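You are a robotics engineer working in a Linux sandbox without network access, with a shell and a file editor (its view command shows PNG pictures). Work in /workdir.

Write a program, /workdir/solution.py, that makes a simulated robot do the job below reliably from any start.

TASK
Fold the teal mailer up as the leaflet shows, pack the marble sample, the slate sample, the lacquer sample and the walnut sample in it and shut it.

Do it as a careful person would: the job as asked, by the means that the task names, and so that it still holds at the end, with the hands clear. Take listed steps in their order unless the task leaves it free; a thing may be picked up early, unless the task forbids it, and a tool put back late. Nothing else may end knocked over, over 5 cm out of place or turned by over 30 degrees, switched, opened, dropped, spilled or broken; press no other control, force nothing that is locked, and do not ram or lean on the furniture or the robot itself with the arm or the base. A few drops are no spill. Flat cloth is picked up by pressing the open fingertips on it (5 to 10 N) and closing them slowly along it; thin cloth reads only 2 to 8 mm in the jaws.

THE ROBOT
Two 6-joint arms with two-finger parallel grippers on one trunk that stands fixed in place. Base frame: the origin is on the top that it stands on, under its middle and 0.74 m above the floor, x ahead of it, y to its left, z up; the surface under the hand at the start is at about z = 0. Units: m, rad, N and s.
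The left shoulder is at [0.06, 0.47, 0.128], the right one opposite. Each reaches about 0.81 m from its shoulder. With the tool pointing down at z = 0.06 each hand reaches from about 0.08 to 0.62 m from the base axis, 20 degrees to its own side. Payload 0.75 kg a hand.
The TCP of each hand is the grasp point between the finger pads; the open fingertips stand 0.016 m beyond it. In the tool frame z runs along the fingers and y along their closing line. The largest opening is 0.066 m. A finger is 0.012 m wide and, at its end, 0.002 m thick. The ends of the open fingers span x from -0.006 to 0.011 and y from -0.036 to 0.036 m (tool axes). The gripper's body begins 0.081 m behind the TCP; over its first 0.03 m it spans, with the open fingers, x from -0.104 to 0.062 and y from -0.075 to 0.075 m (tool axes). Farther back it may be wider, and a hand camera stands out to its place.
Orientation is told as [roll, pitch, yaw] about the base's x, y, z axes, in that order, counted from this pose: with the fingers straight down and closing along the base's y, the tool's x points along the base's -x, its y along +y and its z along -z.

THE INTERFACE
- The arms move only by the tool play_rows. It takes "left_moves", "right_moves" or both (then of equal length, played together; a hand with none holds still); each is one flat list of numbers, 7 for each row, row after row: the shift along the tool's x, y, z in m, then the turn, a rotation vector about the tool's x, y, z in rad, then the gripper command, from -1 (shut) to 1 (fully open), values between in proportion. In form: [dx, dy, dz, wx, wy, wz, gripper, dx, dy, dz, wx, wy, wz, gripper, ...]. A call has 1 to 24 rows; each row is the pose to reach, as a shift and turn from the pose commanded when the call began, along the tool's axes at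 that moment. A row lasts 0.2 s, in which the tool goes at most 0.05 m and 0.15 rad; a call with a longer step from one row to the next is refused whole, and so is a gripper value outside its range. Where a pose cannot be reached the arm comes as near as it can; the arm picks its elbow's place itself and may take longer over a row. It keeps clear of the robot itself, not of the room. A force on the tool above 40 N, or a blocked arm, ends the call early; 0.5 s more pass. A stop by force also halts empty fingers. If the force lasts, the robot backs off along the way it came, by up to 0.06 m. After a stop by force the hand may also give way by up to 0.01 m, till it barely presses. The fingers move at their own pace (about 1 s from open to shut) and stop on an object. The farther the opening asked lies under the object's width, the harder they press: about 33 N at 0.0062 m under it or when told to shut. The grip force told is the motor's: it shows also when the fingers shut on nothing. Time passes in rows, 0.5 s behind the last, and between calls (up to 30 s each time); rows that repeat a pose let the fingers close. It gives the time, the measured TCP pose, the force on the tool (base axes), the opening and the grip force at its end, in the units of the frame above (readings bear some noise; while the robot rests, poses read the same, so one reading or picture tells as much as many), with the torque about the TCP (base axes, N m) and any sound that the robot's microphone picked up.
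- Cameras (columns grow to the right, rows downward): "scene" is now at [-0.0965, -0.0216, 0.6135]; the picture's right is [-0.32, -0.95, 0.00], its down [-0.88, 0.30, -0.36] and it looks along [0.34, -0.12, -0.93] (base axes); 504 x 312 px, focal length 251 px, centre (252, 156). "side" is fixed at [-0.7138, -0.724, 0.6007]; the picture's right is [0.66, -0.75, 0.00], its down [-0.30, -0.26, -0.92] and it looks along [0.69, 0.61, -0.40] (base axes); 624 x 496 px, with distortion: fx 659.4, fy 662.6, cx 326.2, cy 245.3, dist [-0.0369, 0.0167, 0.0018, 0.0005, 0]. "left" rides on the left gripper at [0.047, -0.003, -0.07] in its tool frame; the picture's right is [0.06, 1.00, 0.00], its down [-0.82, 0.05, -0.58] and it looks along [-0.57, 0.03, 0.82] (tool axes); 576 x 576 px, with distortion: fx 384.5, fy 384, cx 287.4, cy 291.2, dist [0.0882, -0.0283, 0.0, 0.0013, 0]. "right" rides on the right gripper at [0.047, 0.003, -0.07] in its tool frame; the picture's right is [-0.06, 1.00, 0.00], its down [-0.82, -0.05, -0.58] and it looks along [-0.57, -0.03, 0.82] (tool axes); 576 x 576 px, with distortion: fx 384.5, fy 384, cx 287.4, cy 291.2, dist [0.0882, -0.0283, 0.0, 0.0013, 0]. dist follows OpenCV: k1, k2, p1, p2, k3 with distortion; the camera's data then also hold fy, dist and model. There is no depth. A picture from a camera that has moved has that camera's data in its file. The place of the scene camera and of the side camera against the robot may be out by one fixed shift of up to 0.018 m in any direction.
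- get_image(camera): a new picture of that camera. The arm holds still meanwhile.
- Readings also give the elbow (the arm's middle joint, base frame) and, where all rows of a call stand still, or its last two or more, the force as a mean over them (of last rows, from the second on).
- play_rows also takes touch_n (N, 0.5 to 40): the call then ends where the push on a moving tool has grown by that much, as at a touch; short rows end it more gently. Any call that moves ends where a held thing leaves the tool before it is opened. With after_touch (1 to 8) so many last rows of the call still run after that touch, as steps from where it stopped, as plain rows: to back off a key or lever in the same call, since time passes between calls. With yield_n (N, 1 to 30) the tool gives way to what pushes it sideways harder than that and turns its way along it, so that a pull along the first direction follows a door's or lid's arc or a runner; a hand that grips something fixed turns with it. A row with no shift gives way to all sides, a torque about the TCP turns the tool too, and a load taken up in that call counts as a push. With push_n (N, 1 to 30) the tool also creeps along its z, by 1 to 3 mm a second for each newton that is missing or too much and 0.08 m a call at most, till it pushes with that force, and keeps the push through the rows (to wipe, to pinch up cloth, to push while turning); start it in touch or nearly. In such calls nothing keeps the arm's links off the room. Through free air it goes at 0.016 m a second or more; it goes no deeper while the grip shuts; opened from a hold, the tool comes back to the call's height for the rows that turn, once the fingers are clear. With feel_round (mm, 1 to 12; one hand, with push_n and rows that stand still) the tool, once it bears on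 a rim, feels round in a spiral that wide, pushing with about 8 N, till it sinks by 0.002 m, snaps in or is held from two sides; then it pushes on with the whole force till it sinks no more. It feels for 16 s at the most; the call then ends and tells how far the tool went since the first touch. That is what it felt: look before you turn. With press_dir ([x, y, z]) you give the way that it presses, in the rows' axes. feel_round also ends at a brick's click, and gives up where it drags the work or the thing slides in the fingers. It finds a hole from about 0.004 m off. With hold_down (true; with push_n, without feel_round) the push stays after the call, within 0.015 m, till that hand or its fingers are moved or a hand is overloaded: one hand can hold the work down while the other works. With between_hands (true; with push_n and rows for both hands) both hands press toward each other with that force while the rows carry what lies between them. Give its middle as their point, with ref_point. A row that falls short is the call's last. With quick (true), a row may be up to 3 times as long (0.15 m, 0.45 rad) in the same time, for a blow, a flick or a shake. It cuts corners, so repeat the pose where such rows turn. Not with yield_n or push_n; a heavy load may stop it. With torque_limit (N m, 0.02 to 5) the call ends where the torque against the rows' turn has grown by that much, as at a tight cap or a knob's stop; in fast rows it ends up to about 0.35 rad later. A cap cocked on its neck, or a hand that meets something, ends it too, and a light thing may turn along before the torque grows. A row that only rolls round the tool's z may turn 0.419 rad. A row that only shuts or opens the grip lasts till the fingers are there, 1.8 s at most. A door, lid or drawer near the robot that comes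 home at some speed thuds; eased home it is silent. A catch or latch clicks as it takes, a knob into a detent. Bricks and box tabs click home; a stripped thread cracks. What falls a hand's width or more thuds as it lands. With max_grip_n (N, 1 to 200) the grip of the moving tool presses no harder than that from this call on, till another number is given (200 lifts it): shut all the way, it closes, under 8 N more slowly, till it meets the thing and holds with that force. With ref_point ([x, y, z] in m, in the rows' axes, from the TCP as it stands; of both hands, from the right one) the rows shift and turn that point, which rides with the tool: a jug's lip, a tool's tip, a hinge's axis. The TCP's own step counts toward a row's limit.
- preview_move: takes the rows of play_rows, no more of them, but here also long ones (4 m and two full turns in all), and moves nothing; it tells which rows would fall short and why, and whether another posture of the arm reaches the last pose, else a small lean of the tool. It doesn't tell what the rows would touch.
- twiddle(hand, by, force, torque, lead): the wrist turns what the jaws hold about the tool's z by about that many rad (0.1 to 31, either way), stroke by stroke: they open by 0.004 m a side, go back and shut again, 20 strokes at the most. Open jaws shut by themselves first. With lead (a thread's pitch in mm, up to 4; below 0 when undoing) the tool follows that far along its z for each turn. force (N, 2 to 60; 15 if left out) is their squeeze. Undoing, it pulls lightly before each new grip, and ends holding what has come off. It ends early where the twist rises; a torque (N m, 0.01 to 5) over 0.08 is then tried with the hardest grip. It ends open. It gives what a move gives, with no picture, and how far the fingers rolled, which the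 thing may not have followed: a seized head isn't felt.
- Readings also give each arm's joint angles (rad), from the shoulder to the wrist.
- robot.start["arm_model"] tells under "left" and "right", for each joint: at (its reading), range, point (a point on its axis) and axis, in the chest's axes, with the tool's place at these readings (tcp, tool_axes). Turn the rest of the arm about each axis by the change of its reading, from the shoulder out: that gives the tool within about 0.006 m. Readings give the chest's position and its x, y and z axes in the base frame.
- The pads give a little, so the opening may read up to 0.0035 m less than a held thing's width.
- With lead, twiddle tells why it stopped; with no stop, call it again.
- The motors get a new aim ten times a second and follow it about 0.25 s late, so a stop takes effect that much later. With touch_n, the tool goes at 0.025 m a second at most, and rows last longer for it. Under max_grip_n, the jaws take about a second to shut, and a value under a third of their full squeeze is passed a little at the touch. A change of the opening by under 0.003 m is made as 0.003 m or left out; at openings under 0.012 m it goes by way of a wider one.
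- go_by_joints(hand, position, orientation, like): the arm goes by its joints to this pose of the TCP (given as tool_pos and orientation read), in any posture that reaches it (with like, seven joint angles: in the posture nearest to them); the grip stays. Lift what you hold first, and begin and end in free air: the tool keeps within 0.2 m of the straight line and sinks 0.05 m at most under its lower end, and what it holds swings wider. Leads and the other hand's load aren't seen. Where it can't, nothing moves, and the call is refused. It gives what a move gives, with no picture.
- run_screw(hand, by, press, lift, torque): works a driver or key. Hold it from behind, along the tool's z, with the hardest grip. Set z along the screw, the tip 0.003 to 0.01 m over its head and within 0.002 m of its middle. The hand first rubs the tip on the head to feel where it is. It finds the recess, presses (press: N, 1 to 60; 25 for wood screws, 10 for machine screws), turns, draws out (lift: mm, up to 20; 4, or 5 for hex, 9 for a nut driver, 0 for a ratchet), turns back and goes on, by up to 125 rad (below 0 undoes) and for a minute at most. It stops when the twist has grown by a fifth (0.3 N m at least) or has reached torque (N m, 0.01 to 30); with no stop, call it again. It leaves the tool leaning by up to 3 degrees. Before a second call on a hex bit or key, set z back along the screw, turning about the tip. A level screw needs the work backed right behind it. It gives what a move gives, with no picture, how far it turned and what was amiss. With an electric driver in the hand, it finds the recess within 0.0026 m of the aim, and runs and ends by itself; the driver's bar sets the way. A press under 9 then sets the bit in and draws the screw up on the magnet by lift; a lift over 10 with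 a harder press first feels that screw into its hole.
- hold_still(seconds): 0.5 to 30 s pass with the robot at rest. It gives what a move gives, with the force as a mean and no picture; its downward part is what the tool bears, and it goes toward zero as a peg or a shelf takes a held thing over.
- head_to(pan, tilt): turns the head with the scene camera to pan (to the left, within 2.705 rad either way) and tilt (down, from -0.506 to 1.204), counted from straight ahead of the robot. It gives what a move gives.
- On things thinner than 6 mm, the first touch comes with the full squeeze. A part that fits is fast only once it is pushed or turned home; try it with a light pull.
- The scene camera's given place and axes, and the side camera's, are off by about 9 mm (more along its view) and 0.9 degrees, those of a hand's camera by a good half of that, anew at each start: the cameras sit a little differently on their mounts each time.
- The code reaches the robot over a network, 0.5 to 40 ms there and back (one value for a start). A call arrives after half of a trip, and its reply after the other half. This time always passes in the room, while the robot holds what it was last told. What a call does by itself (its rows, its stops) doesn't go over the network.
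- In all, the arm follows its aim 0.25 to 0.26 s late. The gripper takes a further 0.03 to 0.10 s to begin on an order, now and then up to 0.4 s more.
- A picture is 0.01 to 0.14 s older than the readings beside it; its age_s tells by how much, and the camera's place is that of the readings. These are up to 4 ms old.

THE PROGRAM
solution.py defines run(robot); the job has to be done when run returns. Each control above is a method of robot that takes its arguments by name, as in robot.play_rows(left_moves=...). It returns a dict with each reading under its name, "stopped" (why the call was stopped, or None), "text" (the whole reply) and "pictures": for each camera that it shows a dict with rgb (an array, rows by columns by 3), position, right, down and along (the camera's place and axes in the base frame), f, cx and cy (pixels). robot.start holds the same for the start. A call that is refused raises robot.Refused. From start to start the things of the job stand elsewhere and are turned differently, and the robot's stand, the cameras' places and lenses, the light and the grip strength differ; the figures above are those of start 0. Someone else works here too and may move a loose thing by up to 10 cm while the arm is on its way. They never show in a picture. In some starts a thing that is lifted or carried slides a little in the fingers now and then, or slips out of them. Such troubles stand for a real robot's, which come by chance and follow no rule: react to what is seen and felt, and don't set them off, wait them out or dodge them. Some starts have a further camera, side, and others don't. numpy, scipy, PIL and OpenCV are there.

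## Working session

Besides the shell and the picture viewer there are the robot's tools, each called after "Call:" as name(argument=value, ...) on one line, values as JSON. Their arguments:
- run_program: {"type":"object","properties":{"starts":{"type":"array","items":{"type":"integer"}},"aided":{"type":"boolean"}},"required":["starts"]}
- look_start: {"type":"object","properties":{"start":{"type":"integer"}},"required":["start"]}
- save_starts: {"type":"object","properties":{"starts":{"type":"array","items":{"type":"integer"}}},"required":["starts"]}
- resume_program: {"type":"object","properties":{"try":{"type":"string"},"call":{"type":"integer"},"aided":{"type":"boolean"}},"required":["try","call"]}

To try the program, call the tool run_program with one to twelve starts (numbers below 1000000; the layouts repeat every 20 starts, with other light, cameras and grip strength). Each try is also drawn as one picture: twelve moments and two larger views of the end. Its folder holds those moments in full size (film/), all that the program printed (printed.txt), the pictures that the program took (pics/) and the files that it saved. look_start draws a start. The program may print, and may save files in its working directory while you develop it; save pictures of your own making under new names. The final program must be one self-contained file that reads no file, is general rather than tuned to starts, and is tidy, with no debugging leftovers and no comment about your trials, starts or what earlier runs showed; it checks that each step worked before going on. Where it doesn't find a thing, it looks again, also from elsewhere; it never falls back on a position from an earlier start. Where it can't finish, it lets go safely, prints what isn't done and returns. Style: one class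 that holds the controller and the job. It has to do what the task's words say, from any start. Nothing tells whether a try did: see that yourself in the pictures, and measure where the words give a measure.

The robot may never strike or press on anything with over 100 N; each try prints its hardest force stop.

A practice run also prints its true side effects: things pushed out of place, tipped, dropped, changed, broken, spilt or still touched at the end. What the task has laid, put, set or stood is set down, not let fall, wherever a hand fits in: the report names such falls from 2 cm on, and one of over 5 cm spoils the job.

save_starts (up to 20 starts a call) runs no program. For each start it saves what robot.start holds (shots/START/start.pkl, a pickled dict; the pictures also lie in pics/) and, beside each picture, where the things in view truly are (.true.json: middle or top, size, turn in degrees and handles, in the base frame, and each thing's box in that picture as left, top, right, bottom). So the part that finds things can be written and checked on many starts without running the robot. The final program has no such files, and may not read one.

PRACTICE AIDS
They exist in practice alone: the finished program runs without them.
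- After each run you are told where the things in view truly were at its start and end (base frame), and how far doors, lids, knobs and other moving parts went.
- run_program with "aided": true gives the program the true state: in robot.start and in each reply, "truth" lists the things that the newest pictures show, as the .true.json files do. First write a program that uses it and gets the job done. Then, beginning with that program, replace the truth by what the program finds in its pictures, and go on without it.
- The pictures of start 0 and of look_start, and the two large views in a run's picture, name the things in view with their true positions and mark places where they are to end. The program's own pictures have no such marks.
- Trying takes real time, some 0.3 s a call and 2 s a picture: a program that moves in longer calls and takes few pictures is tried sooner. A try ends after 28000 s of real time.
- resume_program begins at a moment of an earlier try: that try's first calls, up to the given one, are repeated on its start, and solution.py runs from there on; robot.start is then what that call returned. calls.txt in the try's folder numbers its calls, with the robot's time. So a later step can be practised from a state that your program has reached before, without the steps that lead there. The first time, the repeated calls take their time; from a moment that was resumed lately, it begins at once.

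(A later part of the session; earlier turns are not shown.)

View /workdir/runs/097_start1005/film.png

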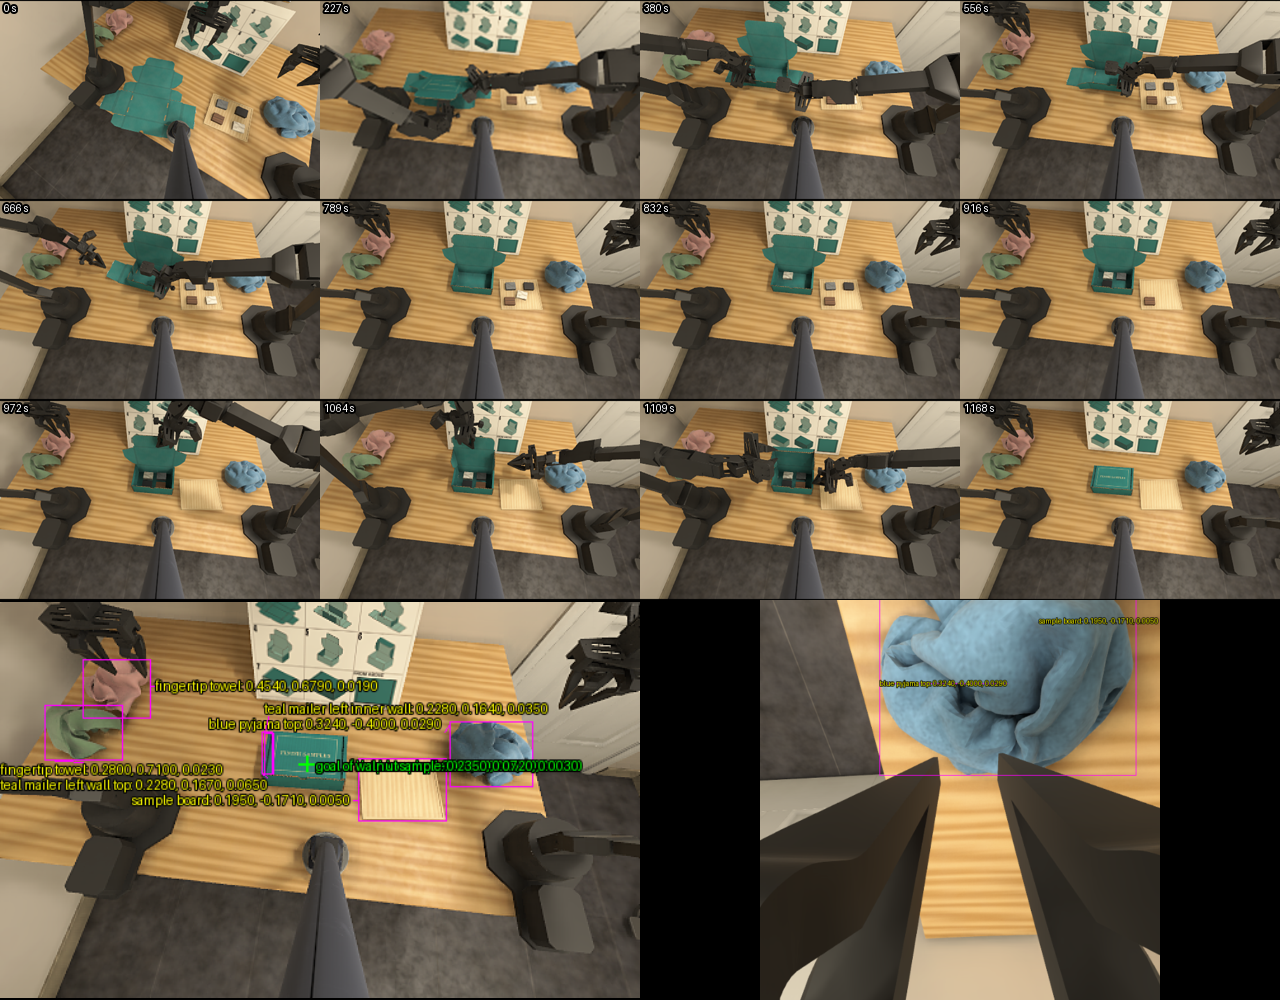

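Call:
run_program(starts=[1010,1011,1012,1013,1014,1015,1016,1017,1018,1019])

```text
start 1010: the program ran to its end; ended at 1140 s after 818 calls; force stops 1, the hardest at 40 N; side effects: none; picture: runs/098_start1010/film.png
truly, at the start (base frame, m): teal mailer middle [0.126, 0.152, 0.002], turned -103.0 degrees; marble sample middle [0.125, -0.174, 0.014], turned -155.0 degrees; teal mailer inside top [0.13, 0.151, 0.003], turned -103.0 degrees; slate sample middle [0.088, -0.29, 0.014], turned -155.0 degrees; lacquer sample middle [0.053, -0.203, 0.014], turned -161.0 degrees; walnut sample middle [0.16, -0.261, 0.014], turned -161.0 degrees; fingertip towel middle [0.454, 0.679, 0.019], its own corners [[0.475, 0.755, 0.003], [0.546, 0.674, 0.003], [0.334, 0.617, 0.003], [0.464, 0.736, 0.029]], 33% lying open; blue pyjama top middle [0.324, -0.4, 0.029], its own corners (two of the hem, then the upper outer ends) [[0.372, -0.42, 0.002], [0.306, -0.414, 0.001], [0.238, -0.42, 0.001], [0.389, -0.362, 0.001]], the middle of its top edge [0.269, -0.385, 0.022], 20% lying open; fingertip towel middle [0.28, 0.71, 0.023], its own corners [[0.336, 0.695, 0.003], [0.292, 0.608, 0.003], [0.227, 0.621, 0.003], [0.358, 0.745, 0.003]], 27% lying open; teal mailer left inner wall middle [0.17, 0.346, 0.002], turned to 0.0 degrees (shut 90.0, open 0.0); teal mailer left lid wing middle [0.331, 0.219, 0.002], turned to 0.0 degrees (shut 90.0, open 0.0); teal mailer left back ear middle [0.242, 0.251, 0.002], turned to 0.0 degrees (shut 90.0, open 0.0); teal mailer left wall top middle [0.162, 0.313, 0.002], turned to 0.0 degrees (shut 90.0, open 0.0); teal mailer left outer wall middle [0.154, 0.279, 0.002], turned to 0.0 degrees (shut 90.0, open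 0.0); sample board middle [0.107, -0.232, 0.005], turned -158.0 degrees; mailer leaflet middle [0.538, 0.097, 0.133], turned -89.0 degrees
truly, at the end (base frame, m): teal mailer middle [0.234, 0.065, 0.002], turned -90.0 degrees; marble sample middle [0.269, 0.102, 0.011], turned -179.0 degrees; teal mailer inside top [0.238, 0.065, 0.003], turned -90.0 degrees; slate sample middle [0.268, 0.029, 0.011], turned 1.0 degrees; lacquer sample middle [0.213, 0.099, 0.011], turned -179.0 degrees; walnut sample middle [0.215, 0.028, 0.011], turned 1.0 degrees; blue pyjama top middle [0.324, -0.4, 0.029], its own corners (two of the hem, then the upper outer ends) [[0.372, -0.42, 0.002], [0.306, -0.414, 0.001], [0.238, -0.42, 0.001], [0.389, -0.362, 0.001]], the middle of its top edge [0.269, -0.385, 0.022], 20% lying open; teal mailer left wall top middle [0.233, 0.16, 0.065], turned to 87.4 degrees (shut 90.0, open 0.0); teal mailer left back ear middle [0.267, 0.16, 0.031], turned to 89.6 degrees (shut 90.0, open 0.0); teal mailer left outer wall middle [0.233, 0.163, 0.033], turned to 89.6 degrees (shut 90.0, open 0.0); fingertip towel middle [0.28, 0.71, 0.023], its own corners [[0.336, 0.695, 0.003], [0.292, 0.608, 0.003], [0.227, 0.621, 0.003], [0.358, 0.745, 0.003]], 27% lying open; teal mailer left inner wall middle [0.233, 0.156, 0.034], turned to 91.9 degrees (shut 90.0, open 0.0); teal mailer left lid wing middle [0.233, 0.152, 0.039], turned to 89.1 degrees (shut 90.0, open 0.0); teal mailer left front ear middle [0.199, 0.16, 0.032], turned to 89.5 degrees (shut 90.0, open 0.0); fingertip towel middle [0.454, 0.679, 0.019], its own corners [[0.475, 0.755, 0.003], [0.546, 0.674, 0.003], [0.334, 0.617, 0.003], [0.464, 0.736, 0.029]], 33% lying open; sample board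 middle [0.107, -0.232, 0.005], turned -158.0 degrees
truly, parts that move: teal mailer left inner wall turns from 90 (shut) to 0 (open) degrees: 0 at the start, 0 to 112.8 on the way, 91.9 at the end; teal mailer left lid wing turns from 90 (shut) to 0 (open) degrees: 0 at the start, 0 to 156.3 on the way, 89.1 at the end; teal mailer left back ear turns from 90 (shut) to 0 (open) degrees: 0 at the start, -16.7 to 155 on the way, 89.6 at the end; teal mailer left wall top turns from 90 (shut) to 0 (open) degrees: 0 at the start, -0.3 to 98.1 on the way, 87.4 at the end; teal mailer left outer wall turns from 90 (shut) to 0 (open) degrees: 0 at the start, -0.1 to 90.5 on the way, 89.6 at the end; teal mailer right back ear turns from 90 (shut) to 0 (open) degrees: 0 at the start, -36.6 to 154.8 on the way, 89.6 at the end; teal mailer back wall turns from 90 (shut) to 0 (open) degrees: -0 at the start, -0 to 149.8 on the way, 91.2 at the end; teal mailer right outer wall turns from 90 (shut) to 0 (open) degrees: 0 at the start, -0.1 to 91 on the way, 89.6 at the end
The mailer is packed and shut.

start 1011: the program ran to its end; ended at 1163 s after 815 calls; force stops 1, the hardest at 40 N; side effects: none; picture: runs/098_start1011/film.png
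truly, at the start (base frame, m): teal mailer middle [0.132, 0.177, 0.002], turned -106.0 degrees; marble sample middle [0.065, -0.29, 0.014], turned -20.0 degrees; teal mailer inside top [0.136, 0.175, 0.003], turned -106.0 degrees; slate sample middle [0.174, -0.235, 0.014], turned -20.0 degrees; lacquer sample middle [0.137, -0.321, 0.014], turned -26.0 degrees; walnut sample middle [0.102, -0.204, 0.014], turned -26.0 degrees; teal mailer right lid wing middle [0.279, 0.018, 0.002], turned to 0.0 degrees (shut 90.0, open 0.0); teal mailer right back ear middle [0.186, 0.033, 0.002], turned to 0.0 degrees (shut 90.0, open 0.0); teal mailer lid middle [0.309, 0.125, 0.002], turned to -0.0 degrees (shut 90.0, open 0.0); teal mailer tuck flap middle [0.393, 0.1, 0.002], turned to -0.0 degrees (shut 90.0, open 0.0); blue pyjama top middle [0.324, -0.4, 0.029], its own corners (two of the hem, then the upper outer ends) [[0.372, -0.42, 0.002], [0.306, -0.414, 0.001], [0.238, -0.42, 0.001], [0.389, -0.362, 0.001]], the middle of its top edge [0.269, -0.385, 0.022], 20% lying open; teal mailer back wall middle [0.221, 0.15, 0.002], turned to -0.0 degrees (shut 90.0, open 0.0); teal mailer right outer wall middle [0.095, 0.052, 0.002], turned to 0.0 degrees (shut 90.0, open 0.0); teal mailer right wall top middle [0.086, 0.018, 0.002], turned to 0.0 degrees (shut 90.0, open 0.0); teal mailer right inner wall middle [0.076, -0.015, 0.002], turned to 0.0 degrees (shut 90.0, open 0.0); teal mailer left lid wing middle [0.341, 0.23, 0.002], turned to 0.0 degrees (shut 90.0, open 0.0)
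truly, at the end (base frame, m): teal mailer middle [0.238, 0.069, 0.002], turned -89.0 degrees; marble sample middle [0.273, 0.107, 0.011], turned 3.0 degrees; teal mailer inside top [0.242, 0.069, 0.003], turned -89.0 degrees; slate sample middle [0.275, 0.034, 0.011], turned 2.0 degrees; lacquer sample middle [0.222, 0.106, 0.011], turned 91.0 degrees; walnut sample middle [0.219, 0.034, 0.011], turned 0.0 degrees; blue pyjama top middle [0.324, -0.4, 0.029], its own corners (two of the hem, then the upper outer ends) [[0.372, -0.42, 0.002], [0.306, -0.414, 0.001], [0.238, -0.42, 0.001], [0.389, -0.362, 0.001]], the middle of its top edge [0.269, -0.385, 0.022], 20% lying open; teal mailer left wall top middle [0.237, 0.164, 0.065], turned to 81.2 degrees (shut 90.0, open 0.0); sample board middle [0.12, -0.262, 0.005], turned -23.0 degrees; teal mailer left back ear middle [0.271, 0.165, 0.031], turned to 89.6 degrees (shut 90.0, open 0.0); teal mailer left outer wall middle [0.237, 0.168, 0.033], turned to 89.6 degrees (shut 90.0, open 0.0); teal mailer left inner wall middle [0.237, 0.161, 0.035], turned to 98.0 degrees (shut 90.0, open 0.0); teal mailer left lid wing middle [0.238, 0.157, 0.039], turned to 89.1 degrees (shut 90.0, open 0.0); fingertip towel middle [0.28, 0.71, 0.023], its own corners [[0.336, 0.695, 0.003], [0.292, 0.608, 0.003], [0.227, 0.621, 0.003], [0.358, 0.745, 0.003]], 27% lying open; teal mailer left front ear middle [0.203, 0.164, 0.032], turned to 89.5 degrees (shut 90.0, open 0.0); fingertip towel middle [0.454, 0.679, 0.019], its own corners [[0.475, 0.755, 0.003], [0.546, 0.674, 0.003], [0.334, 0.617, 0.003], [0.465, 0.736, 0.029]], 33% lying open
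truly, parts that move: teal mailer right lid wing turns from 90 (shut) to 0 (open) degrees: 0 at the start, 0 to 157.8 on the way, 89.1 at the end; teal mailer right back ear turns from 90 (shut) to 0 (open) degrees: 0 at the start, -35.4 to 155.8 on the way, 89.6 at the end; teal mailer lid turns from 90 (shut) to 0 (open) degrees: -0 at the start, -6.5 to 91 on the way, 91 at the end; teal mailer tuck flap turns from 90 (shut) to 0 (open) degrees: -0 at the start, -1.3 to 124.2 on the way, 88.6 at the end; teal mailer back wall turns from 90 (shut) to 0 (open) degrees: -0 at the start, -0 to 149.4 on the way, 91.2 at the end; teal mailer right outer wall turns from 90 (shut) to 0 (open) degrees: 0 at the start, -0.1 to 90.7 on the way, 89.6 at the end; teal mailer right wall top turns from 90 (shut) to 0 (open) degrees: 0 at the start, -1.5 to 99.1 on the way, 81 at the end; teal mailer right inner wall turns from 90 (shut) to 0 (open) degrees: 0 at the start, 0 to 118.4 on the way, 98.3 at the end
The mailer is packed and shut.

start 1012: the program ran to its end; ended at 1080 s after 781 calls; force stops 0; side effects: none; picture: runs/098_start1012/film.png
truly, at the start (base frame, m): teal mailer middle [0.109, 0.161, 0.002], turned -88.0 degrees; marble sample middle [0.035, -0.335, 0.014], turned 21.0 degrees; teal mailer inside top [0.113, 0.161, 0.003], turned -88.0 degrees; slate sample middle [0.08, -0.222, 0.014], turned 21.0 degrees; lacquer sample middle [0.109, -0.311, 0.014], turned 15.0 degrees; walnut sample middle [0.006, -0.246, 0.014], turned 15.0 degrees; teal mailer right lid wing middle [0.299, 0.058, 0.002], turned to 0.0 degrees (shut 90.0, open 0.0); teal mailer right back ear middle [0.206, 0.042, 0.002], turned to 0.0 degrees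 (shut 90.0, open 0.0); blue pyjama top middle [0.324, -0.4, 0.029], its own corners (two of the hem, then the upper outer ends) [[0.372, -0.42, 0.002], [0.306, -0.414, 0.001], [0.238, -0.42, 0.001], [0.389, -0.362, 0.001]], the middle of its top edge [0.269, -0.385, 0.022], 20% lying open; teal mailer right wall top middle [0.116, -0.004, 0.002], turned to 0.0 degrees (shut 90.0, open 0.0); teal mailer right inner wall middle [0.117, -0.038, 0.002], turned to 0.0 degrees (shut 90.0, open 0.0); teal mailer right outer wall middle [0.115, 0.031, 0.002], turned to 0.0 degrees (shut 90.0, open 0.0); teal mailer lid middle [0.294, 0.168, 0.002], turned to -0.0 degrees (shut 90.0, open 0.0); teal mailer back wall middle [0.202, 0.164, 0.002], turned to -0.0 degrees (shut 90.0, open 0.0); teal mailer tuck flap middle [0.381, 0.172, 0.002], turned to -0.0 degrees (shut 90.0, open 0.0); teal mailer right front ear middle [0.023, 0.035, 0.002], turned to -0.0 degrees (shut 90.0, open 0.0)
truly, at the end (base frame, m): teal mailer middle [0.239, 0.075, 0.002], turned -92.0 degrees; marble sample middle [0.27, 0.111, 0.011], turned 88.0 degrees; teal mailer inside top [0.243, 0.075, 0.003], turned -92.0 degrees; slate sample middle [0.277, 0.039, 0.011], turned 178.0 degrees; lacquer sample middle [0.219, 0.112, 0.011], turned 179.0 degrees; walnut sample middle [0.221, 0.039, 0.011], turned 178.0 degrees; blue pyjama top middle [0.324, -0.4, 0.029], its own corners (two of the hem, then the upper outer ends) [[0.372, -0.42, 0.002], [0.306, -0.414, 0.001], [0.238, -0.42, 0.001], [0.389, -0.362, 0.001]], the middle of its top edge [0.269, -0.385, 0.022], 20% lying open; teal mailer left wall top middle [0.242, 0.17, 0.065], turned to 80.4 degrees (shut 90.0, open 0.0); teal mailer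 left outer wall middle [0.242, 0.173, 0.033], turned to 89.6 degrees (shut 90.0, open 0.0); teal mailer left back ear middle [0.275, 0.169, 0.031], turned to 89.6 degrees (shut 90.0, open 0.0); fingertip towel middle [0.28, 0.71, 0.023], its own corners [[0.336, 0.695, 0.003], [0.292, 0.608, 0.003], [0.227, 0.621, 0.003], [0.358, 0.745, 0.003]], 27% lying open; teal mailer left inner wall middle [0.241, 0.166, 0.035], turned to 98.8 degrees (shut 90.0, open 0.0); teal mailer left lid wing middle [0.242, 0.162, 0.039], turned to 89.1 degrees (shut 90.0, open 0.0); teal mailer left front ear middle [0.207, 0.171, 0.032], turned to 89.5 degrees (shut 90.0, open 0.0); fingertip towel middle [0.454, 0.679, 0.019], its own corners [[0.475, 0.755, 0.003], [0.546, 0.674, 0.003], [0.334, 0.617, 0.003], [0.465, 0.736, 0.029]], 33% lying open; mailer leaflet middle [0.52, 0.2, 0.133], turned -96.0 degrees
truly, parts that move: teal mailer right lid wing turns from 90 (shut) to 0 (open) degrees: 0 at the start, 0 to 157.1 on the way, 89 at the end; teal mailer right back ear turns from 90 (shut) to 0 (open) degrees: 0 at the start, -34.4 to 154.9 on the way, 89.6 at the end; teal mailer right wall top turns from 90 (shut) to 0 (open) degrees: 0 at the start, -1.1 to 98 on the way, 91 at the end; teal mailer right inner wall turns from 90 (shut) to 0 (open) degrees: 0 at the start, -0.1 to 123.5 on the way, 88.4 at the end; teal mailer right outer wall turns from 90 (shut) to 0 (open) degrees: 0 at the start, -0.1 to 90.7 on the way, 89.6 at the end; teal mailer lid turns from 90 (shut) to 0 (open) degrees: -0 at the start, -5.5 to 91 on the way, 91 at the end; teal mailer back wall turns from 90 (shut) to 0 (open) degrees: -0 at the start, -0 to 149 on the way, 91.2 at the end; teal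 mailer tuck flap turns from 90 (shut) to 0 (open) degrees: -0 at the start, -1 to 119 on the way, 88.6 at the end
The mailer is packed and shut.

start 1013: the program ran to its end; ended at 1246 s after 881 calls; force stops 3, the hardest at 40 N; side effects: none; picture: runs/098_start1013/film.png
truly, at the start (base frame, m): teal mailer middle [0.139, 0.148, 0.002], turned -106.0 degrees; marble sample middle [0.068, -0.225, 0.014], turned -120.0 degrees; teal mailer inside top [0.143, 0.147, 0.003], turned -106.0 degrees; slate sample middle [0.104, -0.341, 0.014], turned -120.0 degrees; lacquer sample middle [0.025, -0.29, 0.014], turned -126.0 degrees; walnut sample middle [0.147, -0.276, 0.014], turned -126.0 degrees; blue pyjama top middle [0.324, -0.4, 0.029], its own corners (two of the hem, then the upper outer ends) [[0.372, -0.42, 0.002], [0.306, -0.414, 0.001], [0.238, -0.42, 0.001], [0.389, -0.362, 0.001]], the middle of its top edge [0.269, -0.385, 0.022], 20% lying open; fingertip towel middle [0.454, 0.679, 0.019], its own corners [[0.475, 0.755, 0.003], [0.546, 0.674, 0.003], [0.334, 0.617, 0.003], [0.465, 0.736, 0.029]], 33% lying open; teal mailer left inner wall middle [0.193, 0.34, 0.002], turned to 0.0 degrees (shut 90.0, open 0.0); fingertip towel middle [0.28, 0.71, 0.023], its own corners [[0.336, 0.695, 0.003], [0.292, 0.608, 0.003], [0.227, 0.621, 0.003], [0.358, 0.745, 0.003]], 27% lying open; teal mailer left back ear middle [0.261, 0.241, 0.002], turned to 0.0 degrees (shut 90.0, open 0.0); teal mailer left wall top middle [0.184, 0.307, 0.002], turned to 0.0 degrees (shut 90.0, open 0.0); teal mailer left lid wing middle [0.348, 0.204, 0.002], turned to 0.0 degrees (shut 90.0, open 0.0); teal mailer left outer wall middle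 [0.174, 0.273, 0.002], turned to 0.0 degrees (shut 90.0, open 0.0); sample board middle [0.086, -0.283, 0.005], turned -123.0 degrees; teal mailer left front ear middle [0.084, 0.29, 0.002], turned to -0.0 degrees (shut 90.0, open 0.0)
truly, at the end (base frame, m): teal mailer middle [0.239, 0.068, 0.002], turned -89.0 degrees; marble sample middle [0.274, 0.108, 0.011], turned 0.0 degrees; teal mailer inside top [0.243, 0.068, 0.003], turned -89.0 degrees; slate sample middle [0.278, 0.033, 0.011], turned -1.0 degrees; lacquer sample middle [0.219, 0.102, 0.011], turned 0.0 degrees; walnut sample middle [0.221, 0.032, 0.011], turned 1.0 degrees; blue pyjama top middle [0.324, -0.4, 0.029], its own corners (two of the hem, then the upper outer ends) [[0.372, -0.42, 0.002], [0.306, -0.414, 0.001], [0.238, -0.42, 0.001], [0.389, -0.362, 0.001]], the middle of its top edge [0.269, -0.385, 0.022], 20% lying open; teal mailer left wall top middle [0.238, 0.164, 0.065], turned to 83.8 degrees (shut 90.0, open 0.0); teal mailer left back ear middle [0.271, 0.164, 0.031], turned to 89.6 degrees (shut 90.0, open 0.0); teal mailer left outer wall middle [0.238, 0.167, 0.033], turned to 89.6 degrees (shut 90.0, open 0.0); fingertip towel middle [0.28, 0.71, 0.023], its own corners [[0.336, 0.695, 0.003], [0.292, 0.608, 0.003], [0.227, 0.621, 0.003], [0.358, 0.745, 0.003]], 27% lying open; teal mailer left inner wall middle [0.238, 0.16, 0.034], turned to 95.6 degrees (shut 90.0, open 0.0); teal mailer left lid wing middle [0.238, 0.156, 0.039], turned to 89.1 degrees (shut 90.0, open 0.0); sample board middle [0.086, -0.283, 0.005], turned -123.0 degrees; fingertip towel middle [0.454, 0.679, 0.019], its own corners [[0.475, 0.755, 0.003], [0.546, 0.674, 0.003], [0.334, 0.617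, 0.003], [0.465, 0.736, 0.029]], 33% lying open; teal mailer left front ear middle [0.203, 0.163, 0.032], turned to 89.5 degrees (shut 90.0, open 0.0)
truly, parts that move: teal mailer left inner wall turns from 90 (shut) to 0 (open) degrees: 0 at the start, -0.1 to 113.7 on the way, 95.6 at the end; teal mailer left back ear turns from 90 (shut) to 0 (open) degrees: 0 at the start, -14.2 to 155.9 on the way, 89.6 at the end; teal mailer left wall top turns from 90 (shut) to 0 (open) degrees: 0 at the start, -0.5 to 98.6 on the way, 83.8 at the end; teal mailer left lid wing turns from 90 (shut) to 0 (open) degrees: 0 at the start, 0 to 157 on the way, 89.1 at the end; teal mailer left outer wall turns from 90 (shut) to 0 (open) degrees: 0 at the start, -0.1 to 90.5 on the way, 89.6 at the end; teal mailer left front ear turns from 90 (shut) to 0 (open) degrees: -0 at the start, -29.7 to 144.1 on the way, 89.5 at the end; teal mailer right back ear turns from 90 (shut) to 0 (open) degrees: 0 at the start, -34.4 to 155.9 on the way, 89.6 at the end; teal mailer right outer wall turns from 90 (shut) to 0 (open) degrees: 0 at the start, -0.1 to 91.1 on the way, 89.7 at the end
Trying to fold the right wall: the right wall springs open again.
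The mailer is packed and shut.

start 1014: the program ran to its end; ended at 1108 s after 765 calls; force stops 1, the hardest at 40 N; side effects: none; picture: runs/098_start1014/film.png
truly, at the start (base frame, m): teal mailer middle [0.101, 0.172, 0.002], turned -92.0 degrees; marble sample middle [0.121, -0.168, 0.014], turned -151.0 degrees; teal mailer inside top [0.105, 0.171, 0.003], turned -92.0 degrees; slate sample middle [0.093, -0.287, 0.014], turned -151.0 degrees; lacquer sample middle [0.051, -0.202, 0.014], turned -157.0 degrees; walnut sample middle [0.163, -0.252, 0.014], turned -157.0 degrees; blue pyjama top middle [0.324, -0.4, 0.029], its own corners (two of the hem, then the upper outer ends) [[0.372, -0.42, 0.002], [0.306, -0.414, 0.001], [0.238, -0.42, 0.001], [0.389, -0.362, 0.001]], the middle of its top edge [0.269, -0.385, 0.022], 20% lying open; fingertip towel middle [0.454, 0.679, 0.019], its own corners [[0.475, 0.755, 0.003], [0.546, 0.674, 0.003], [0.334, 0.617, 0.003], [0.465, 0.736, 0.029]], 33% lying open; teal mailer left lid wing middle [0.29, 0.276, 0.002], turned to 0.0 degrees (shut 90.0, open 0.0); fingertip towel middle [0.28, 0.71, 0.023], its own corners [[0.336, 0.695, 0.003], [0.292, 0.608, 0.003], [0.227, 0.621, 0.003], [0.358, 0.745, 0.003]], 27% lying open; teal mailer left back ear middle [0.197, 0.291, 0.002], turned to 0.0 degrees (shut 90.0, open 0.0); mailer leaflet middle [0.539, 0.179, 0.133], turned -85.0 degrees; teal mailer left inner wall middle [0.108, 0.371, 0.002], turned to 0.0 degrees (shut 90.0, open 0.0); teal mailer tuck flap middle [0.373, 0.163, 0.002], turned to -0.0 degrees (shut 90.0, open 0.0); teal mailer left wall top middle [0.106, 0.336, 0.002], turned to 0.0 degrees (shut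 90.0, open 0.0); teal mailer lid middle [0.286, 0.166, 0.002], turned to -0.0 degrees (shut 90.0, open 0.0)
truly, at the end (base frame, m): teal mailer middle [0.237, 0.068, 0.002], turned -90.0 degrees; marble sample middle [0.276, 0.107, 0.011], turned 179.0 degrees; teal mailer inside top [0.241, 0.068, 0.003], turned -90.0 degrees; slate sample middle [0.274, 0.033, 0.011], turned -1.0 degrees; lacquer sample middle [0.22, 0.104, 0.011], turned 0.0 degrees; walnut sample middle [0.219, 0.033, 0.011], turned 0.0 degrees; blue pyjama top middle [0.324, -0.4, 0.029], its own corners (two of the hem, then the upper outer ends) [[0.372, -0.42, 0.002], [0.306, -0.414, 0.001], [0.238, -0.42, 0.001], [0.389, -0.362, 0.001]], the middle of its top edge [0.269, -0.385, 0.022], 20% lying open; teal mailer left wall top middle [0.237, 0.164, 0.065], turned to 81.3 degrees (shut 90.0, open 0.0); teal mailer left back ear middle [0.271, 0.163, 0.031], turned to 89.6 degrees (shut 90.0, open 0.0); teal mailer left outer wall middle [0.237, 0.167, 0.033], turned to 89.6 degrees (shut 90.0, open 0.0); fingertip towel middle [0.28, 0.71, 0.023], its own corners [[0.336, 0.695, 0.003], [0.292, 0.608, 0.003], [0.227, 0.621, 0.003], [0.358, 0.745, 0.003]], 27% lying open; teal mailer left inner wall middle [0.237, 0.16, 0.035], turned to 98.0 degrees (shut 90.0, open 0.0); teal mailer left lid wing middle [0.237, 0.156, 0.039], turned to 89.1 degrees (shut 90.0, open 0.0); teal mailer left front ear middle [0.203, 0.164, 0.032], turned to 89.5 degrees (shut 90.0, open 0.0); fingertip towel middle [0.454, 0.679, 0.019], its own corners [[0.475, 0.755, 0.003], [0.546, 0.674, 0.003], [0.334, 0.617, 0.003], [0.465, 0.736, 0.029]], 33% lying open; sample board middle [0.107, -0.226, 0.005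], turned -154.0 degrees
truly, parts that move: teal mailer left lid wing turns from 90 (shut) to 0 (open) degrees: 0 at the start, 0 to 155.7 on the way, 89.1 at the end; teal mailer left back ear turns from 90 (shut) to 0 (open) degrees: 0 at the start, -14.8 to 153.4 on the way, 89.6 at the end; teal mailer left inner wall turns from 90 (shut) to 0 (open) degrees: 0 at the start, -0.1 to 120 on the way, 98 at the end; teal mailer tuck flap turns from 90 (shut) to 0 (open) degrees: -0 at the start, -1.4 to 118 on the way, 88.6 at the end; teal mailer left wall top turns from 90 (shut) to 0 (open) degrees: 0 at the start, -0.3 to 98.9 on the way, 81.3 at the end; teal mailer lid turns from 90 (shut) to 0 (open) degrees: -0 at the start, -5.8 to 91 on the way, 91 at the end; teal mailer right back ear turns from 90 (shut) to 0 (open) degrees: 0 at the start, -35.1 to 157.1 on the way, 89.6 at the end; teal mailer right outer wall turns from 90 (shut) to 0 (open) degrees: 0 at the start, -0.1 to 90.8 on the way, 89.6 at the end
The mailer is packed and shut.

start 1015: the program ran to its end; ended at 1131 s after 804 calls; force stops 0; side effects: none; picture: runs/098_start1015/film.png
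truly, at the start (base frame, m): teal mailer middle [0.112, 0.177, 0.002], turned -117.0 degrees; marble sample middle [0.001, -0.223, 0.014], turned -75.0 degrees; teal mailer inside top [0.115, 0.175, 0.003], turned -117.0 degrees; slate sample middle [0.109, -0.279, 0.014], turned -75.0 degrees; lacquer sample middle [0.017, -0.299, 0.014], turned -81.0 degrees; walnut sample middle [0.093, -0.203, 0.014], turned -81.0 degrees; blue pyjama top middle [0.324, -0.4, 0.029], its own corners (two of the hem, then the upper outer ends) [[0.372, -0.42, 0.002], [0.306, -0.414, 0.001], [0.238, -0.42, 0.001], [0.389, -0.362, 0.001]], the middle of its top edge [0.269, -0.385, 0.022], 20% lying open; fingertip towel middle [0.454, 0.679, 0.019], its own corners [[0.475, 0.755, 0.003], [0.546, 0.674, 0.003], [0.334, 0.617, 0.003], [0.465, 0.736, 0.029]], 33% lying open; teal mailer left inner wall middle [0.201, 0.355, 0.002], turned to 0.0 degrees (shut 90.0, open 0.0); fingertip towel middle [0.28, 0.71, 0.023], its own corners [[0.336, 0.695, 0.003], [0.292, 0.608, 0.003], [0.227, 0.621, 0.003], [0.358, 0.745, 0.003]], 27% lying open; teal mailer left wall top middle [0.186, 0.324, 0.002], turned to 0.0 degrees (shut 90.0, open 0.0); teal mailer left back ear middle [0.249, 0.245, 0.002], turned to 0.0 degrees (shut 90.0, open 0.0); mailer leaflet middle [0.533, 0.17, 0.133], turned -74.0 degrees; teal mailer left lid wing middle [0.327, 0.193, 0.002], turned to 0.0 degrees (shut 90.0, open 0.0); teal mailer left outer wall middle [0.17, 0.293, 0.002], turned to 0.0 degrees (shut 90.0, open 0.0); sample board middle [0.055, -0.251, 0.005], turned -78.0 degrees
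truly, at the end (base frame, m): teal mailer middle [0.236, 0.073, 0.002], turned -92.0 degrees; marble sample middle [0.275, 0.108, 0.011], turned -2.0 degrees; teal mailer inside top [0.24, 0.072, 0.003], turned -92.0 degrees; slate sample middle [0.274, 0.037, 0.011], turned -2.0 degrees; lacquer sample middle [0.22, 0.112, 0.011], turned -1.0 degrees; walnut sample middle [0.22, 0.037, 0.011], turned -2.0 degrees; blue pyjama top middle [0.324, -0.4, 0.029], its own corners (two of the hem, then the upper outer ends) [[0.372, -0.42, 0.002], [0.306, -0.414, 0.001], [0.238, -0.42, 0.001], [0.389, -0.362, 0.001]], the middle of its top edge [0.269, -0.385, 0.022], 20% lying open; teal mailer left wall top middle [0.239, 0.168, 0.065], turned to 81.4 degrees (shut 90.0, open 0.0); teal mailer left back ear middle [0.272, 0.166, 0.031], turned to 89.6 degrees (shut 90.0, open 0.0); teal mailer left outer wall middle [0.239, 0.171, 0.033], turned to 89.6 degrees (shut 90.0, open 0.0); teal mailer left inner wall middle [0.239, 0.164, 0.035], turned to 97.9 degrees (shut 90.0, open 0.0); teal mailer left lid wing middle [0.239, 0.16, 0.039], turned to 89.1 degrees (shut 90.0, open 0.0); fingertip towel middle [0.28, 0.71, 0.023], its own corners [[0.336, 0.695, 0.003], [0.292, 0.608, 0.003], [0.227, 0.621, 0.003], [0.358, 0.745, 0.003]], 27% lying open; teal mailer left front ear middle [0.204, 0.169, 0.032], turned to 89.5 degrees (shut 90.0, open 0.0); fingertip towel middle [0.454, 0.679, 0.019], its own corners [[0.475, 0.755, 0.003], [0.546, 0.674, 0.003], [0.334, 0.617, 0.003], [0.465, 0.736, 0.029]], 33% lying open; mailer leaflet middle [0.533, 0.17, 0.133], turned -74.0 degrees
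truly, parts that move: teal mailer left inner wall turns from 90 (shut) to 0 (open) degrees: 0 at the start, 0 to 118.9 on the way, 97.9 at the end; teal mailer left wall top turns from 90 (shut) to 0 (open) degrees: 0 at the start, -0.4 to 98.1 on the way, 81.4 at the end; teal mailer left back ear turns from 90 (shut) to 0 (open) degrees: 0 at the start, -17.2 to 154.9 on the way, 89.6 at the end; teal mailer left lid wing turns from 90 (shut) to 0 (open) degrees: 0 at the start, 0 to 156.4 on the way, 89.1 at the end; teal mailer left outer wall turns from 90 (shut) to 0 (open) degrees: 0 at the start, -0.1 to 90.5 on the way, 89.6 at the end; teal mailer right back ear turns from 90 (shut) to 0 (open) degrees: 0 at the start, -37 to 157.5 on the way, 89.6 at the end; teal mailer right outer wall turns from 90 (shut) to 0 (open) degrees: 0 at the start, -0.1 to 90.7 on the way, 89.6 at the end; teal mailer back wall turns from 90 (shut) to 0 (open) degrees: -0 at the start, -0 to 150 on the way, 91 at the end
The mailer is packed and shut.

start 1016: the program ran to its end; ended at 1131 s after 809 calls; force stops 0; side effects: none; picture: runs/098_start1016/film.png
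truly, at the start (base frame, m): teal mailer middle [0.149, 0.155, 0.002], turned -102.0 degrees; marble sample middle [0.028, -0.331, 0.014], turned -3.0 degrees; teal mailer inside top [0.153, 0.154, 0.003], turned -102.0 degrees; slate sample middle [0.115, -0.245, 0.014], turned -3.0 degrees; lacquer sample middle [0.106, -0.339, 0.014], turned -9.0 degrees; walnut sample middle [0.038, -0.237, 0.014], turned -9.0 degrees; blue pyjama top middle [0.324, -0.4, 0.029], its own corners (two of the hem, then the upper outer ends) [[0.372, -0.42, 0.002], [0.306, -0.414, 0.001], [0.238, -0.42, 0.001], [0.389, -0.362, 0.001]], the middle of its top edge [0.269, -0.385, 0.022], 20% lying open; fingertip towel middle [0.454, 0.679, 0.019], its own corners [[0.475, 0.755, 0.003], [0.546, 0.674, 0.003], [0.334, 0.617, 0.003], [0.464, 0.736, 0.029]], 33% lying open; teal mailer left inner wall middle [0.191, 0.35, 0.002], turned to 0.0 degrees (shut 90.0, open 0.0); fingertip towel middle [0.28, 0.71, 0.023], its own corners [[0.336, 0.695, 0.003], [0.292, 0.608, 0.003], [0.227, 0.621, 0.003], [0.358, 0.745, 0.003]], 27% lying open; teal mailer left lid wing middle [0.354, 0.224, 0.002], turned to 0.0 degrees (shut 90.0, open 0.0); teal mailer left back ear middle [0.265, 0.256, 0.002], turned to 0.0 degrees (shut 90.0, open 0.0); sample board middle [0.072, -0.288, 0.005], turned -6.0 degrees; teal mailer left wall top middle [0.184, 0.316, 0.002], turned to 0.0 degrees (shut 90.0, open 0.0); teal mailer left outer wall middle [0.176, 0.282, 0.002], turned to 0.0 degrees (shut 90.0, open 0.0); mailer leaflet middle [0.556, 0.135, 0.133], turned -79.0 degrees
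truly, at the end (base frame, m): teal mailer middle [0.241, 0.072, 0.002], turned -92.0 degrees; marble sample middle [0.277, 0.108, 0.011], turned 88.0 degrees; teal mailer inside top [0.245, 0.072, 0.003], turned -92.0 degrees; slate sample middle [0.279, 0.035, 0.011], turned 178.0 degrees; lacquer sample middle [0.223, 0.109, 0.011], turned 90.0 degrees; walnut sample middle [0.221, 0.036, 0.011], turned 178.0 degrees; blue pyjama top middle [0.324, -0.4, 0.029], its own corners (two of the hem, then the upper outer ends) [[0.372, -0.42, 0.002], [0.306, -0.414, 0.001], [0.238, -0.42, 0.001], [0.389, -0.362, 0.001]], the middle of its top edge [0.269, -0.385, 0.022], 20% lying open; teal mailer left wall top middle [0.245, 0.167, 0.065], turned to 80.9 degrees (shut 90.0, open 0.0); teal mailer left outer wall middle [0.245, 0.17, 0.033], turned to 89.6 degrees (shut 90.0, open 0.0); teal mailer left back ear middle [0.279, 0.165, 0.031], turned to 89.6 degrees (shut 90.0, open 0.0); teal mailer left inner wall middle [0.245, 0.163, 0.035], turned to 98.3 degrees (shut 90.0, open 0.0); teal mailer left lid wing middle [0.245, 0.159, 0.039], turned to 89.1 degrees (shut 90.0, open 0.0); fingertip towel middle [0.28, 0.71, 0.023], its own corners [[0.336, 0.695, 0.003], [0.292, 0.608, 0.003], [0.227, 0.621, 0.003], [0.358, 0.745, 0.003]], 27% lying open; teal mailer left front ear middle [0.211, 0.168, 0.032], turned to 89.5 degrees (shut 90.0, open 0.0); fingertip towel middle [0.454, 0.679, 0.019], its own corners [[0.475, 0.755, 0.003], [0.546, 0.674, 0.003], [0.334, 0.617, 0.003], [0.464, 0.736, 0.029]], 33% lying open; sample board middle [0.072, -0.288, 0.005], turned -6.0 degrees
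truly, parts that move: teal mailer left inner wall turns from 90 (shut) to 0 (open) degrees: 0 at the start, -0.1 to 122.5 on the way, 98.3 at the end; teal mailer left lid wing turns from 90 (shut) to 0 (open) degrees: 0 at the start, 0 to 156.9 on the way, 89.1 at the end; teal mailer left back ear turns from 90 (shut) to 0 (open) degrees: 0 at the start, -16.9 to 154.3 on the way, 89.6 at the end; teal mailer left wall top turns from 90 (shut) to 0 (open) degrees: 0 at the start, -0.4 to 97.9 on the way, 80.9 at the end; teal mailer left outer wall turns from 90 (shut) to 0 (open) degrees: 0 at the start, -0.1 to 90.5 on the way, 89.6 at the end; teal mailer right back ear turns from 90 (shut) to 0 (open) degrees: 0 at the start, -36 to 156.3 on the way, 89.6 at the end; teal mailer back wall turns from 90 (shut) to 0 (open) degrees: -0 at the start, -0 to 149.8 on the way, 90.9 at the end; teal mailer right outer wall turns from 90 (shut) to 0 (open) degrees: 0 at the start, -0.1 to 90.7 on the way, 89.6 at the end
Trying to fold the left wall: stopped in row 14 (left hand): the arm was blocked (arm near the robot's body); the commanded pose is now the measured one.
The mailer is packed and shut.

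start 1017: the program ran to its end; ended at 1112 s after 785 calls; force stops 0; side effects: none; picture: runs/098_start1017/film.png
truly, at the start (base frame, m): teal mailer middle [0.041, 0.184, 0.002], turned -109.0 degrees; marble sample middle [0.126, -0.253, 0.014], turned 129.0 degrees; teal mailer inside top [0.045, 0.183, 0.003], turned -109.0 degrees; slate sample middle [0.005, -0.246, 0.014], turned 129.0 degrees; lacquer sample middle [0.081, -0.19, 0.014], turned 123.0 degrees; walnut sample middle [0.05, -0.309, 0.014], turned 123.0 degrees; teal mailer tuck flap middle [0.299, 0.097, 0.002], turned to -0.0 degrees (shut 90.0, open 0.0); teal mailer right lid wing middle [0.181, 0.02, 0.002], turned to 0.0 degrees (shut 90.0, open 0.0); teal mailer lid middle [0.216, 0.125, 0.002], turned to -0.0 degrees (shut 90.0, open 0.0); teal mailer right back ear middle [0.089, 0.039, 0.002], turned to 0.0 degrees (shut 90.0, open 0.0); blue pyjama top middle [0.324, -0.4, 0.029], its own corners (two of the hem, then the upper outer ends) [[0.372, -0.42, 0.002], [0.306, -0.414, 0.001], [0.238, -0.42, 0.001], [0.389, -0.362, 0.001]], the middle of its top edge [0.269, -0.385, 0.022], 20% lying open; teal mailer back wall middle [0.129, 0.154, 0.002], turned to -0.0 degrees (shut 90.0, open 0.0); teal mailer left lid wing middle [0.252, 0.229, 0.002], turned to 0.0 degrees (shut 90.0, open 0.0); mailer leaflet middle [0.544, 0.195, 0.133], turned -73.0 degrees; teal mailer right outer wall middle [-0.001, 0.061, 0.002], turned to 0.0 degrees (shut 90.0, open 0.0); teal mailer left back ear middle [0.167, 0.271, 0.002], turned to 0.0 degrees (shut 90.0, open 0.0)
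truly, at the end (base frame, m): teal mailer middle [0.241, 0.069, 0.002], turned -90.0 degrees; marble sample middle [0.278, 0.106, 0.011], turned -1.0 degrees; teal mailer inside top [0.245, 0.069, 0.003], turned -90.0 degrees; slate sample middle [0.276, 0.033, 0.011], turned 179.0 degrees; lacquer sample middle [0.222, 0.104, 0.011], turned -1.0 degrees; walnut sample middle [0.221, 0.033, 0.011], turned 179.0 degrees; blue pyjama top middle [0.324, -0.4, 0.029], its own corners (two of the hem, then the upper outer ends) [[0.372, -0.42, 0.002], [0.306, -0.414, 0.001], [0.238, -0.42, 0.001], [0.389, -0.362, 0.001]], the middle of its top edge [0.269, -0.385, 0.022], 20% lying open; teal mailer left wall top middle [0.242, 0.164, 0.065], turned to 79.7 degrees (shut 90.0, open 0.0); teal mailer left back ear middle [0.275, 0.163, 0.031], turned to 89.6 degrees (shut 90.0, open 0.0); teal mailer left outer wall middle [0.242, 0.167, 0.033], turned to 89.6 degrees (shut 90.0, open 0.0); fingertip towel middle [0.28, 0.71, 0.023], its own corners [[0.336, 0.695, 0.003], [0.292, 0.608, 0.003], [0.227, 0.621, 0.003], [0.358, 0.745, 0.003]], 27% lying open; teal mailer left inner wall middle [0.242, 0.16, 0.035], turned to 99.5 degrees (shut 90.0, open 0.0); teal mailer left lid wing middle [0.242, 0.156, 0.039], turned to 89.1 degrees (shut 90.0, open 0.0); fingertip towel middle [0.454, 0.679, 0.019], its own corners [[0.475, 0.755, 0.003], [0.546, 0.674, 0.003], [0.334, 0.617, 0.003], [0.464, 0.736, 0.029]], 33% lying open; teal mailer left front ear middle [0.207, 0.164, 0.032], turned to 89.6 degrees (shut 90.0, open 0.0); mailer leaflet middle [0.544, 0.195, 0.133], turned -73.0 degrees
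truly, parts that move: teal mailer tuck flap turns from 90 (shut) to 0 (open) degrees: -0 at the start, -2 to 120.2 on the way, 88.3 at the end; teal mailer right lid wing turns from 90 (shut) to 0 (open) degrees: 0 at the start, 0 to 156.3 on the way, 89.1 at the end; teal mailer lid turns from 90 (shut) to 0 (open) degrees: -0 at the start, -6.2 to 91.3 on the way, 91.3 at the end; teal mailer right back ear turns from 90 (shut) to 0 (open) degrees: 0 at the start, -35.5 to 155.2 on the way, 89.6 at the end; teal mailer back wall turns from 90 (shut) to 0 (open) degrees: -0 at the start, -0 to 149.7 on the way, 90.9 at the end; teal mailer left lid wing turns from 90 (shut) to 0 (open) degrees: 0 at the start, 0 to 156.1 on the way, 89.1 at the end; teal mailer right outer wall turns from 90 (shut) to 0 (open) degrees: 0 at the start, -0.1 to 90.6 on the way, 89.6 at the end; teal mailer left back ear turns from 90 (shut) to 0 (open) degrees: 0 at the start, -16.4 to 157.7 on the way, 89.6 at the end
The mailer is packed and shut.

start 1018: the program ran to its end; ended at 1166 s after 810 calls; force stops 0; side effects: none; picture: runs/098_start1018/film.png
truly, at the start (base frame, m): teal mailer middle [0.113, 0.184, 0.002], turned -77.0 degrees; marble sample middle [0.263, -0.21, 0.014], turned 105.0 degrees; teal mailer inside top [0.116, 0.185, 0.003], turned -77.0 degrees; slate sample middle [0.155, -0.153, 0.014], turned 105.0 degrees; lacquer sample middle [0.247, -0.134, 0.014], turned 99.0 degrees; walnut sample middle [0.171, -0.229, 0.014], turned 99.0 degrees; teal mailer right lid wing middle [0.319, 0.12, 0.002], turned to 0.0 degrees (shut 90.0, open 0.0); teal mailer right back ear middle [0.23, 0.086, 0.002], turned to 0.0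 degrees (shut 90.0, open 0.0); teal mailer lid middle [0.292, 0.227, 0.002], turned to -0.0 degrees (shut 90.0, open 0.0); sample board middle [0.209, -0.181, 0.005], turned 102.0 degrees; teal mailer tuck flap middle [0.377, 0.247, 0.002], turned to -0.0 degrees (shut 90.0, open 0.0); mailer leaflet middle [0.552, 0.213, 0.133], turned -89.0 degrees; teal mailer back wall middle [0.203, 0.206, 0.002], turned to -0.0 degrees (shut 90.0, open 0.0); teal mailer right wall top middle [0.151, 0.024, 0.002], turned to 0.0 degrees (shut 90.0, open 0.0); teal mailer right outer wall middle [0.143, 0.058, 0.002], turned to 0.0 degrees (shut 90.0, open 0.0); teal mailer right inner wall middle [0.159, -0.01, 0.002], turned to 0.0 degrees (shut 90.0, open 0.0)
truly, at the end (base frame, m): teal mailer middle [0.236, 0.071, 0.002], turned -90.0 degrees; marble sample middle [0.27, 0.11, 0.011], turned -1.0 degrees; teal mailer inside top [0.24, 0.071, 0.003], turned -90.0 degrees; slate sample middle [0.271, 0.034, 0.011], turned -180.0 degrees; lacquer sample middle [0.216, 0.105, 0.011], turned -1.0 degrees; walnut sample middle [0.218, 0.033, 0.011], turned 180.0 degrees; blue pyjama top middle [0.324, -0.4, 0.029], its own corners (two of the hem, then the upper outer ends) [[0.372, -0.42, 0.002], [0.306, -0.414, 0.001], [0.238, -0.42, 0.001], [0.389, -0.362, 0.001]], the middle of its top edge [0.269, -0.385, 0.022], 20% lying open; teal mailer left wall top middle [0.237, 0.166, 0.065], turned to 81.3 degrees (shut 90.0, open 0.0); fingertip towel middle [0.28, 0.71, 0.023], its own corners [[0.336, 0.695, 0.003], [0.292, 0.608, 0.003], [0.227, 0.621, 0.003], [0.358, 0.745, 0.003]], 27% lying open; teal mailer left back ear middle [0.27, 0.166, 0.031], turned to 89.6 degrees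 (shut 90.0, open 0.0); teal mailer left outer wall middle [0.237, 0.169, 0.033], turned to 89.6 degrees (shut 90.0, open 0.0); teal mailer left inner wall middle [0.237, 0.162, 0.035], turned to 98.0 degrees (shut 90.0, open 0.0); teal mailer left lid wing middle [0.237, 0.158, 0.039], turned to 89.1 degrees (shut 90.0, open 0.0); fingertip towel middle [0.454, 0.679, 0.019], its own corners [[0.475, 0.755, 0.003], [0.546, 0.674, 0.003], [0.334, 0.617, 0.003], [0.464, 0.736, 0.029]], 33% lying open; teal mailer left front ear middle [0.202, 0.166, 0.032], turned to 89.5 degrees (shut 90.0, open 0.0); sample board middle [0.209, -0.181, 0.005], turned 102.0 degrees
truly, parts that move: teal mailer right lid wing turns from 90 (shut) to 0 (open) degrees: 0 at the start, 0 to 156.5 on the way, 89.1 at the end; teal mailer right back ear turns from 90 (shut) to 0 (open) degrees: 0 at the start, -35.7 to 155.6 on the way, 89.6 at the end; teal mailer lid turns from 90 (shut) to 0 (open) degrees: -0 at the start, -6.2 to 91 on the way, 91 at the end; teal mailer tuck flap turns from 90 (shut) to 0 (open) degrees: -0 at the start, -1.2 to 122.1 on the way, 88.6 at the end; teal mailer back wall turns from 90 (shut) to 0 (open) degrees: -0 at the start, -0 to 149.3 on the way, 91.2 at the end; teal mailer right wall top turns from 90 (shut) to 0 (open) degrees: 0 at the start, 0 to 95.2 on the way, 80.7 at the end; teal mailer right outer wall turns from 90 (shut) to 0 (open) degrees: 0 at the start, -0.1 to 90.5 on the way, 89.6 at the end; teal mailer right inner wall turns from 90 (shut) to 0 (open) degrees: 0 at the start, 0 to 121.1 on the way, 98.5 at the end
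The mailer is packed and shut.

start 1019: the program ran to its end; ended at 1144 s after 799 calls; force stops 0; side effects: none; picture: runs/098_start1019/film.png
truly, at the start (base frame, m): teal mailer middle [0.13, 0.177, 0.002], turned -57.0 degrees; marble sample middle [0.158, -0.219, 0.014], turned 145.0 degrees; teal mailer inside top [0.134, 0.18, 0.003], turned -57.0 degrees; slate sample middle [0.038, -0.245, 0.014], turned 145.0 degrees; lacquer sample middle [0.096, -0.171, 0.014], turned 139.0 degrees; walnut sample middle [0.1, -0.293, 0.014], turned 139.0 degrees; teal mailer right inner wall middle [0.239, 0.01, 0.002], turned to 0.0 degrees (shut 90.0, open 0.0); teal mailer right wall top middle [0.22, 0.039, 0.002], turned to 0.0 degrees (shut 90.0, open 0.0); teal mailer right outer wall middle [0.201, 0.068, 0.002], turned to 0.0 degrees (shut 90.0, open 0.0); teal mailer right back ear middle [0.274, 0.125, 0.002], turned to 0.0 degrees (shut 90.0, open 0.0); blue pyjama top middle [0.324, -0.4, 0.029], its own corners (two of the hem, then the upper outer ends) [[0.372, -0.42, 0.002], [0.306, -0.414, 0.001], [0.238, -0.42, 0.001], [0.389, -0.362, 0.001]], the middle of its top edge [0.269, -0.385, 0.022], 20% lying open; teal mailer right front ear middle [0.12, 0.025, 0.002], turned to -0.0 degrees (shut 90.0, open 0.0); mailer leaflet middle [0.531, 0.095, 0.133], turned -107.0 degrees; teal mailer right lid wing middle [0.346, 0.186, 0.002], turned to 0.0 degrees (shut 90.0, open 0.0); teal mailer back wall middle [0.208, 0.228, 0.002], turned to -0.0 degrees (shut 90.0, open 0.0); teal mailer front wall middle [0.053, 0.127, 0.002], turned to 0.0 degrees (shut 90.0, open 0.0)
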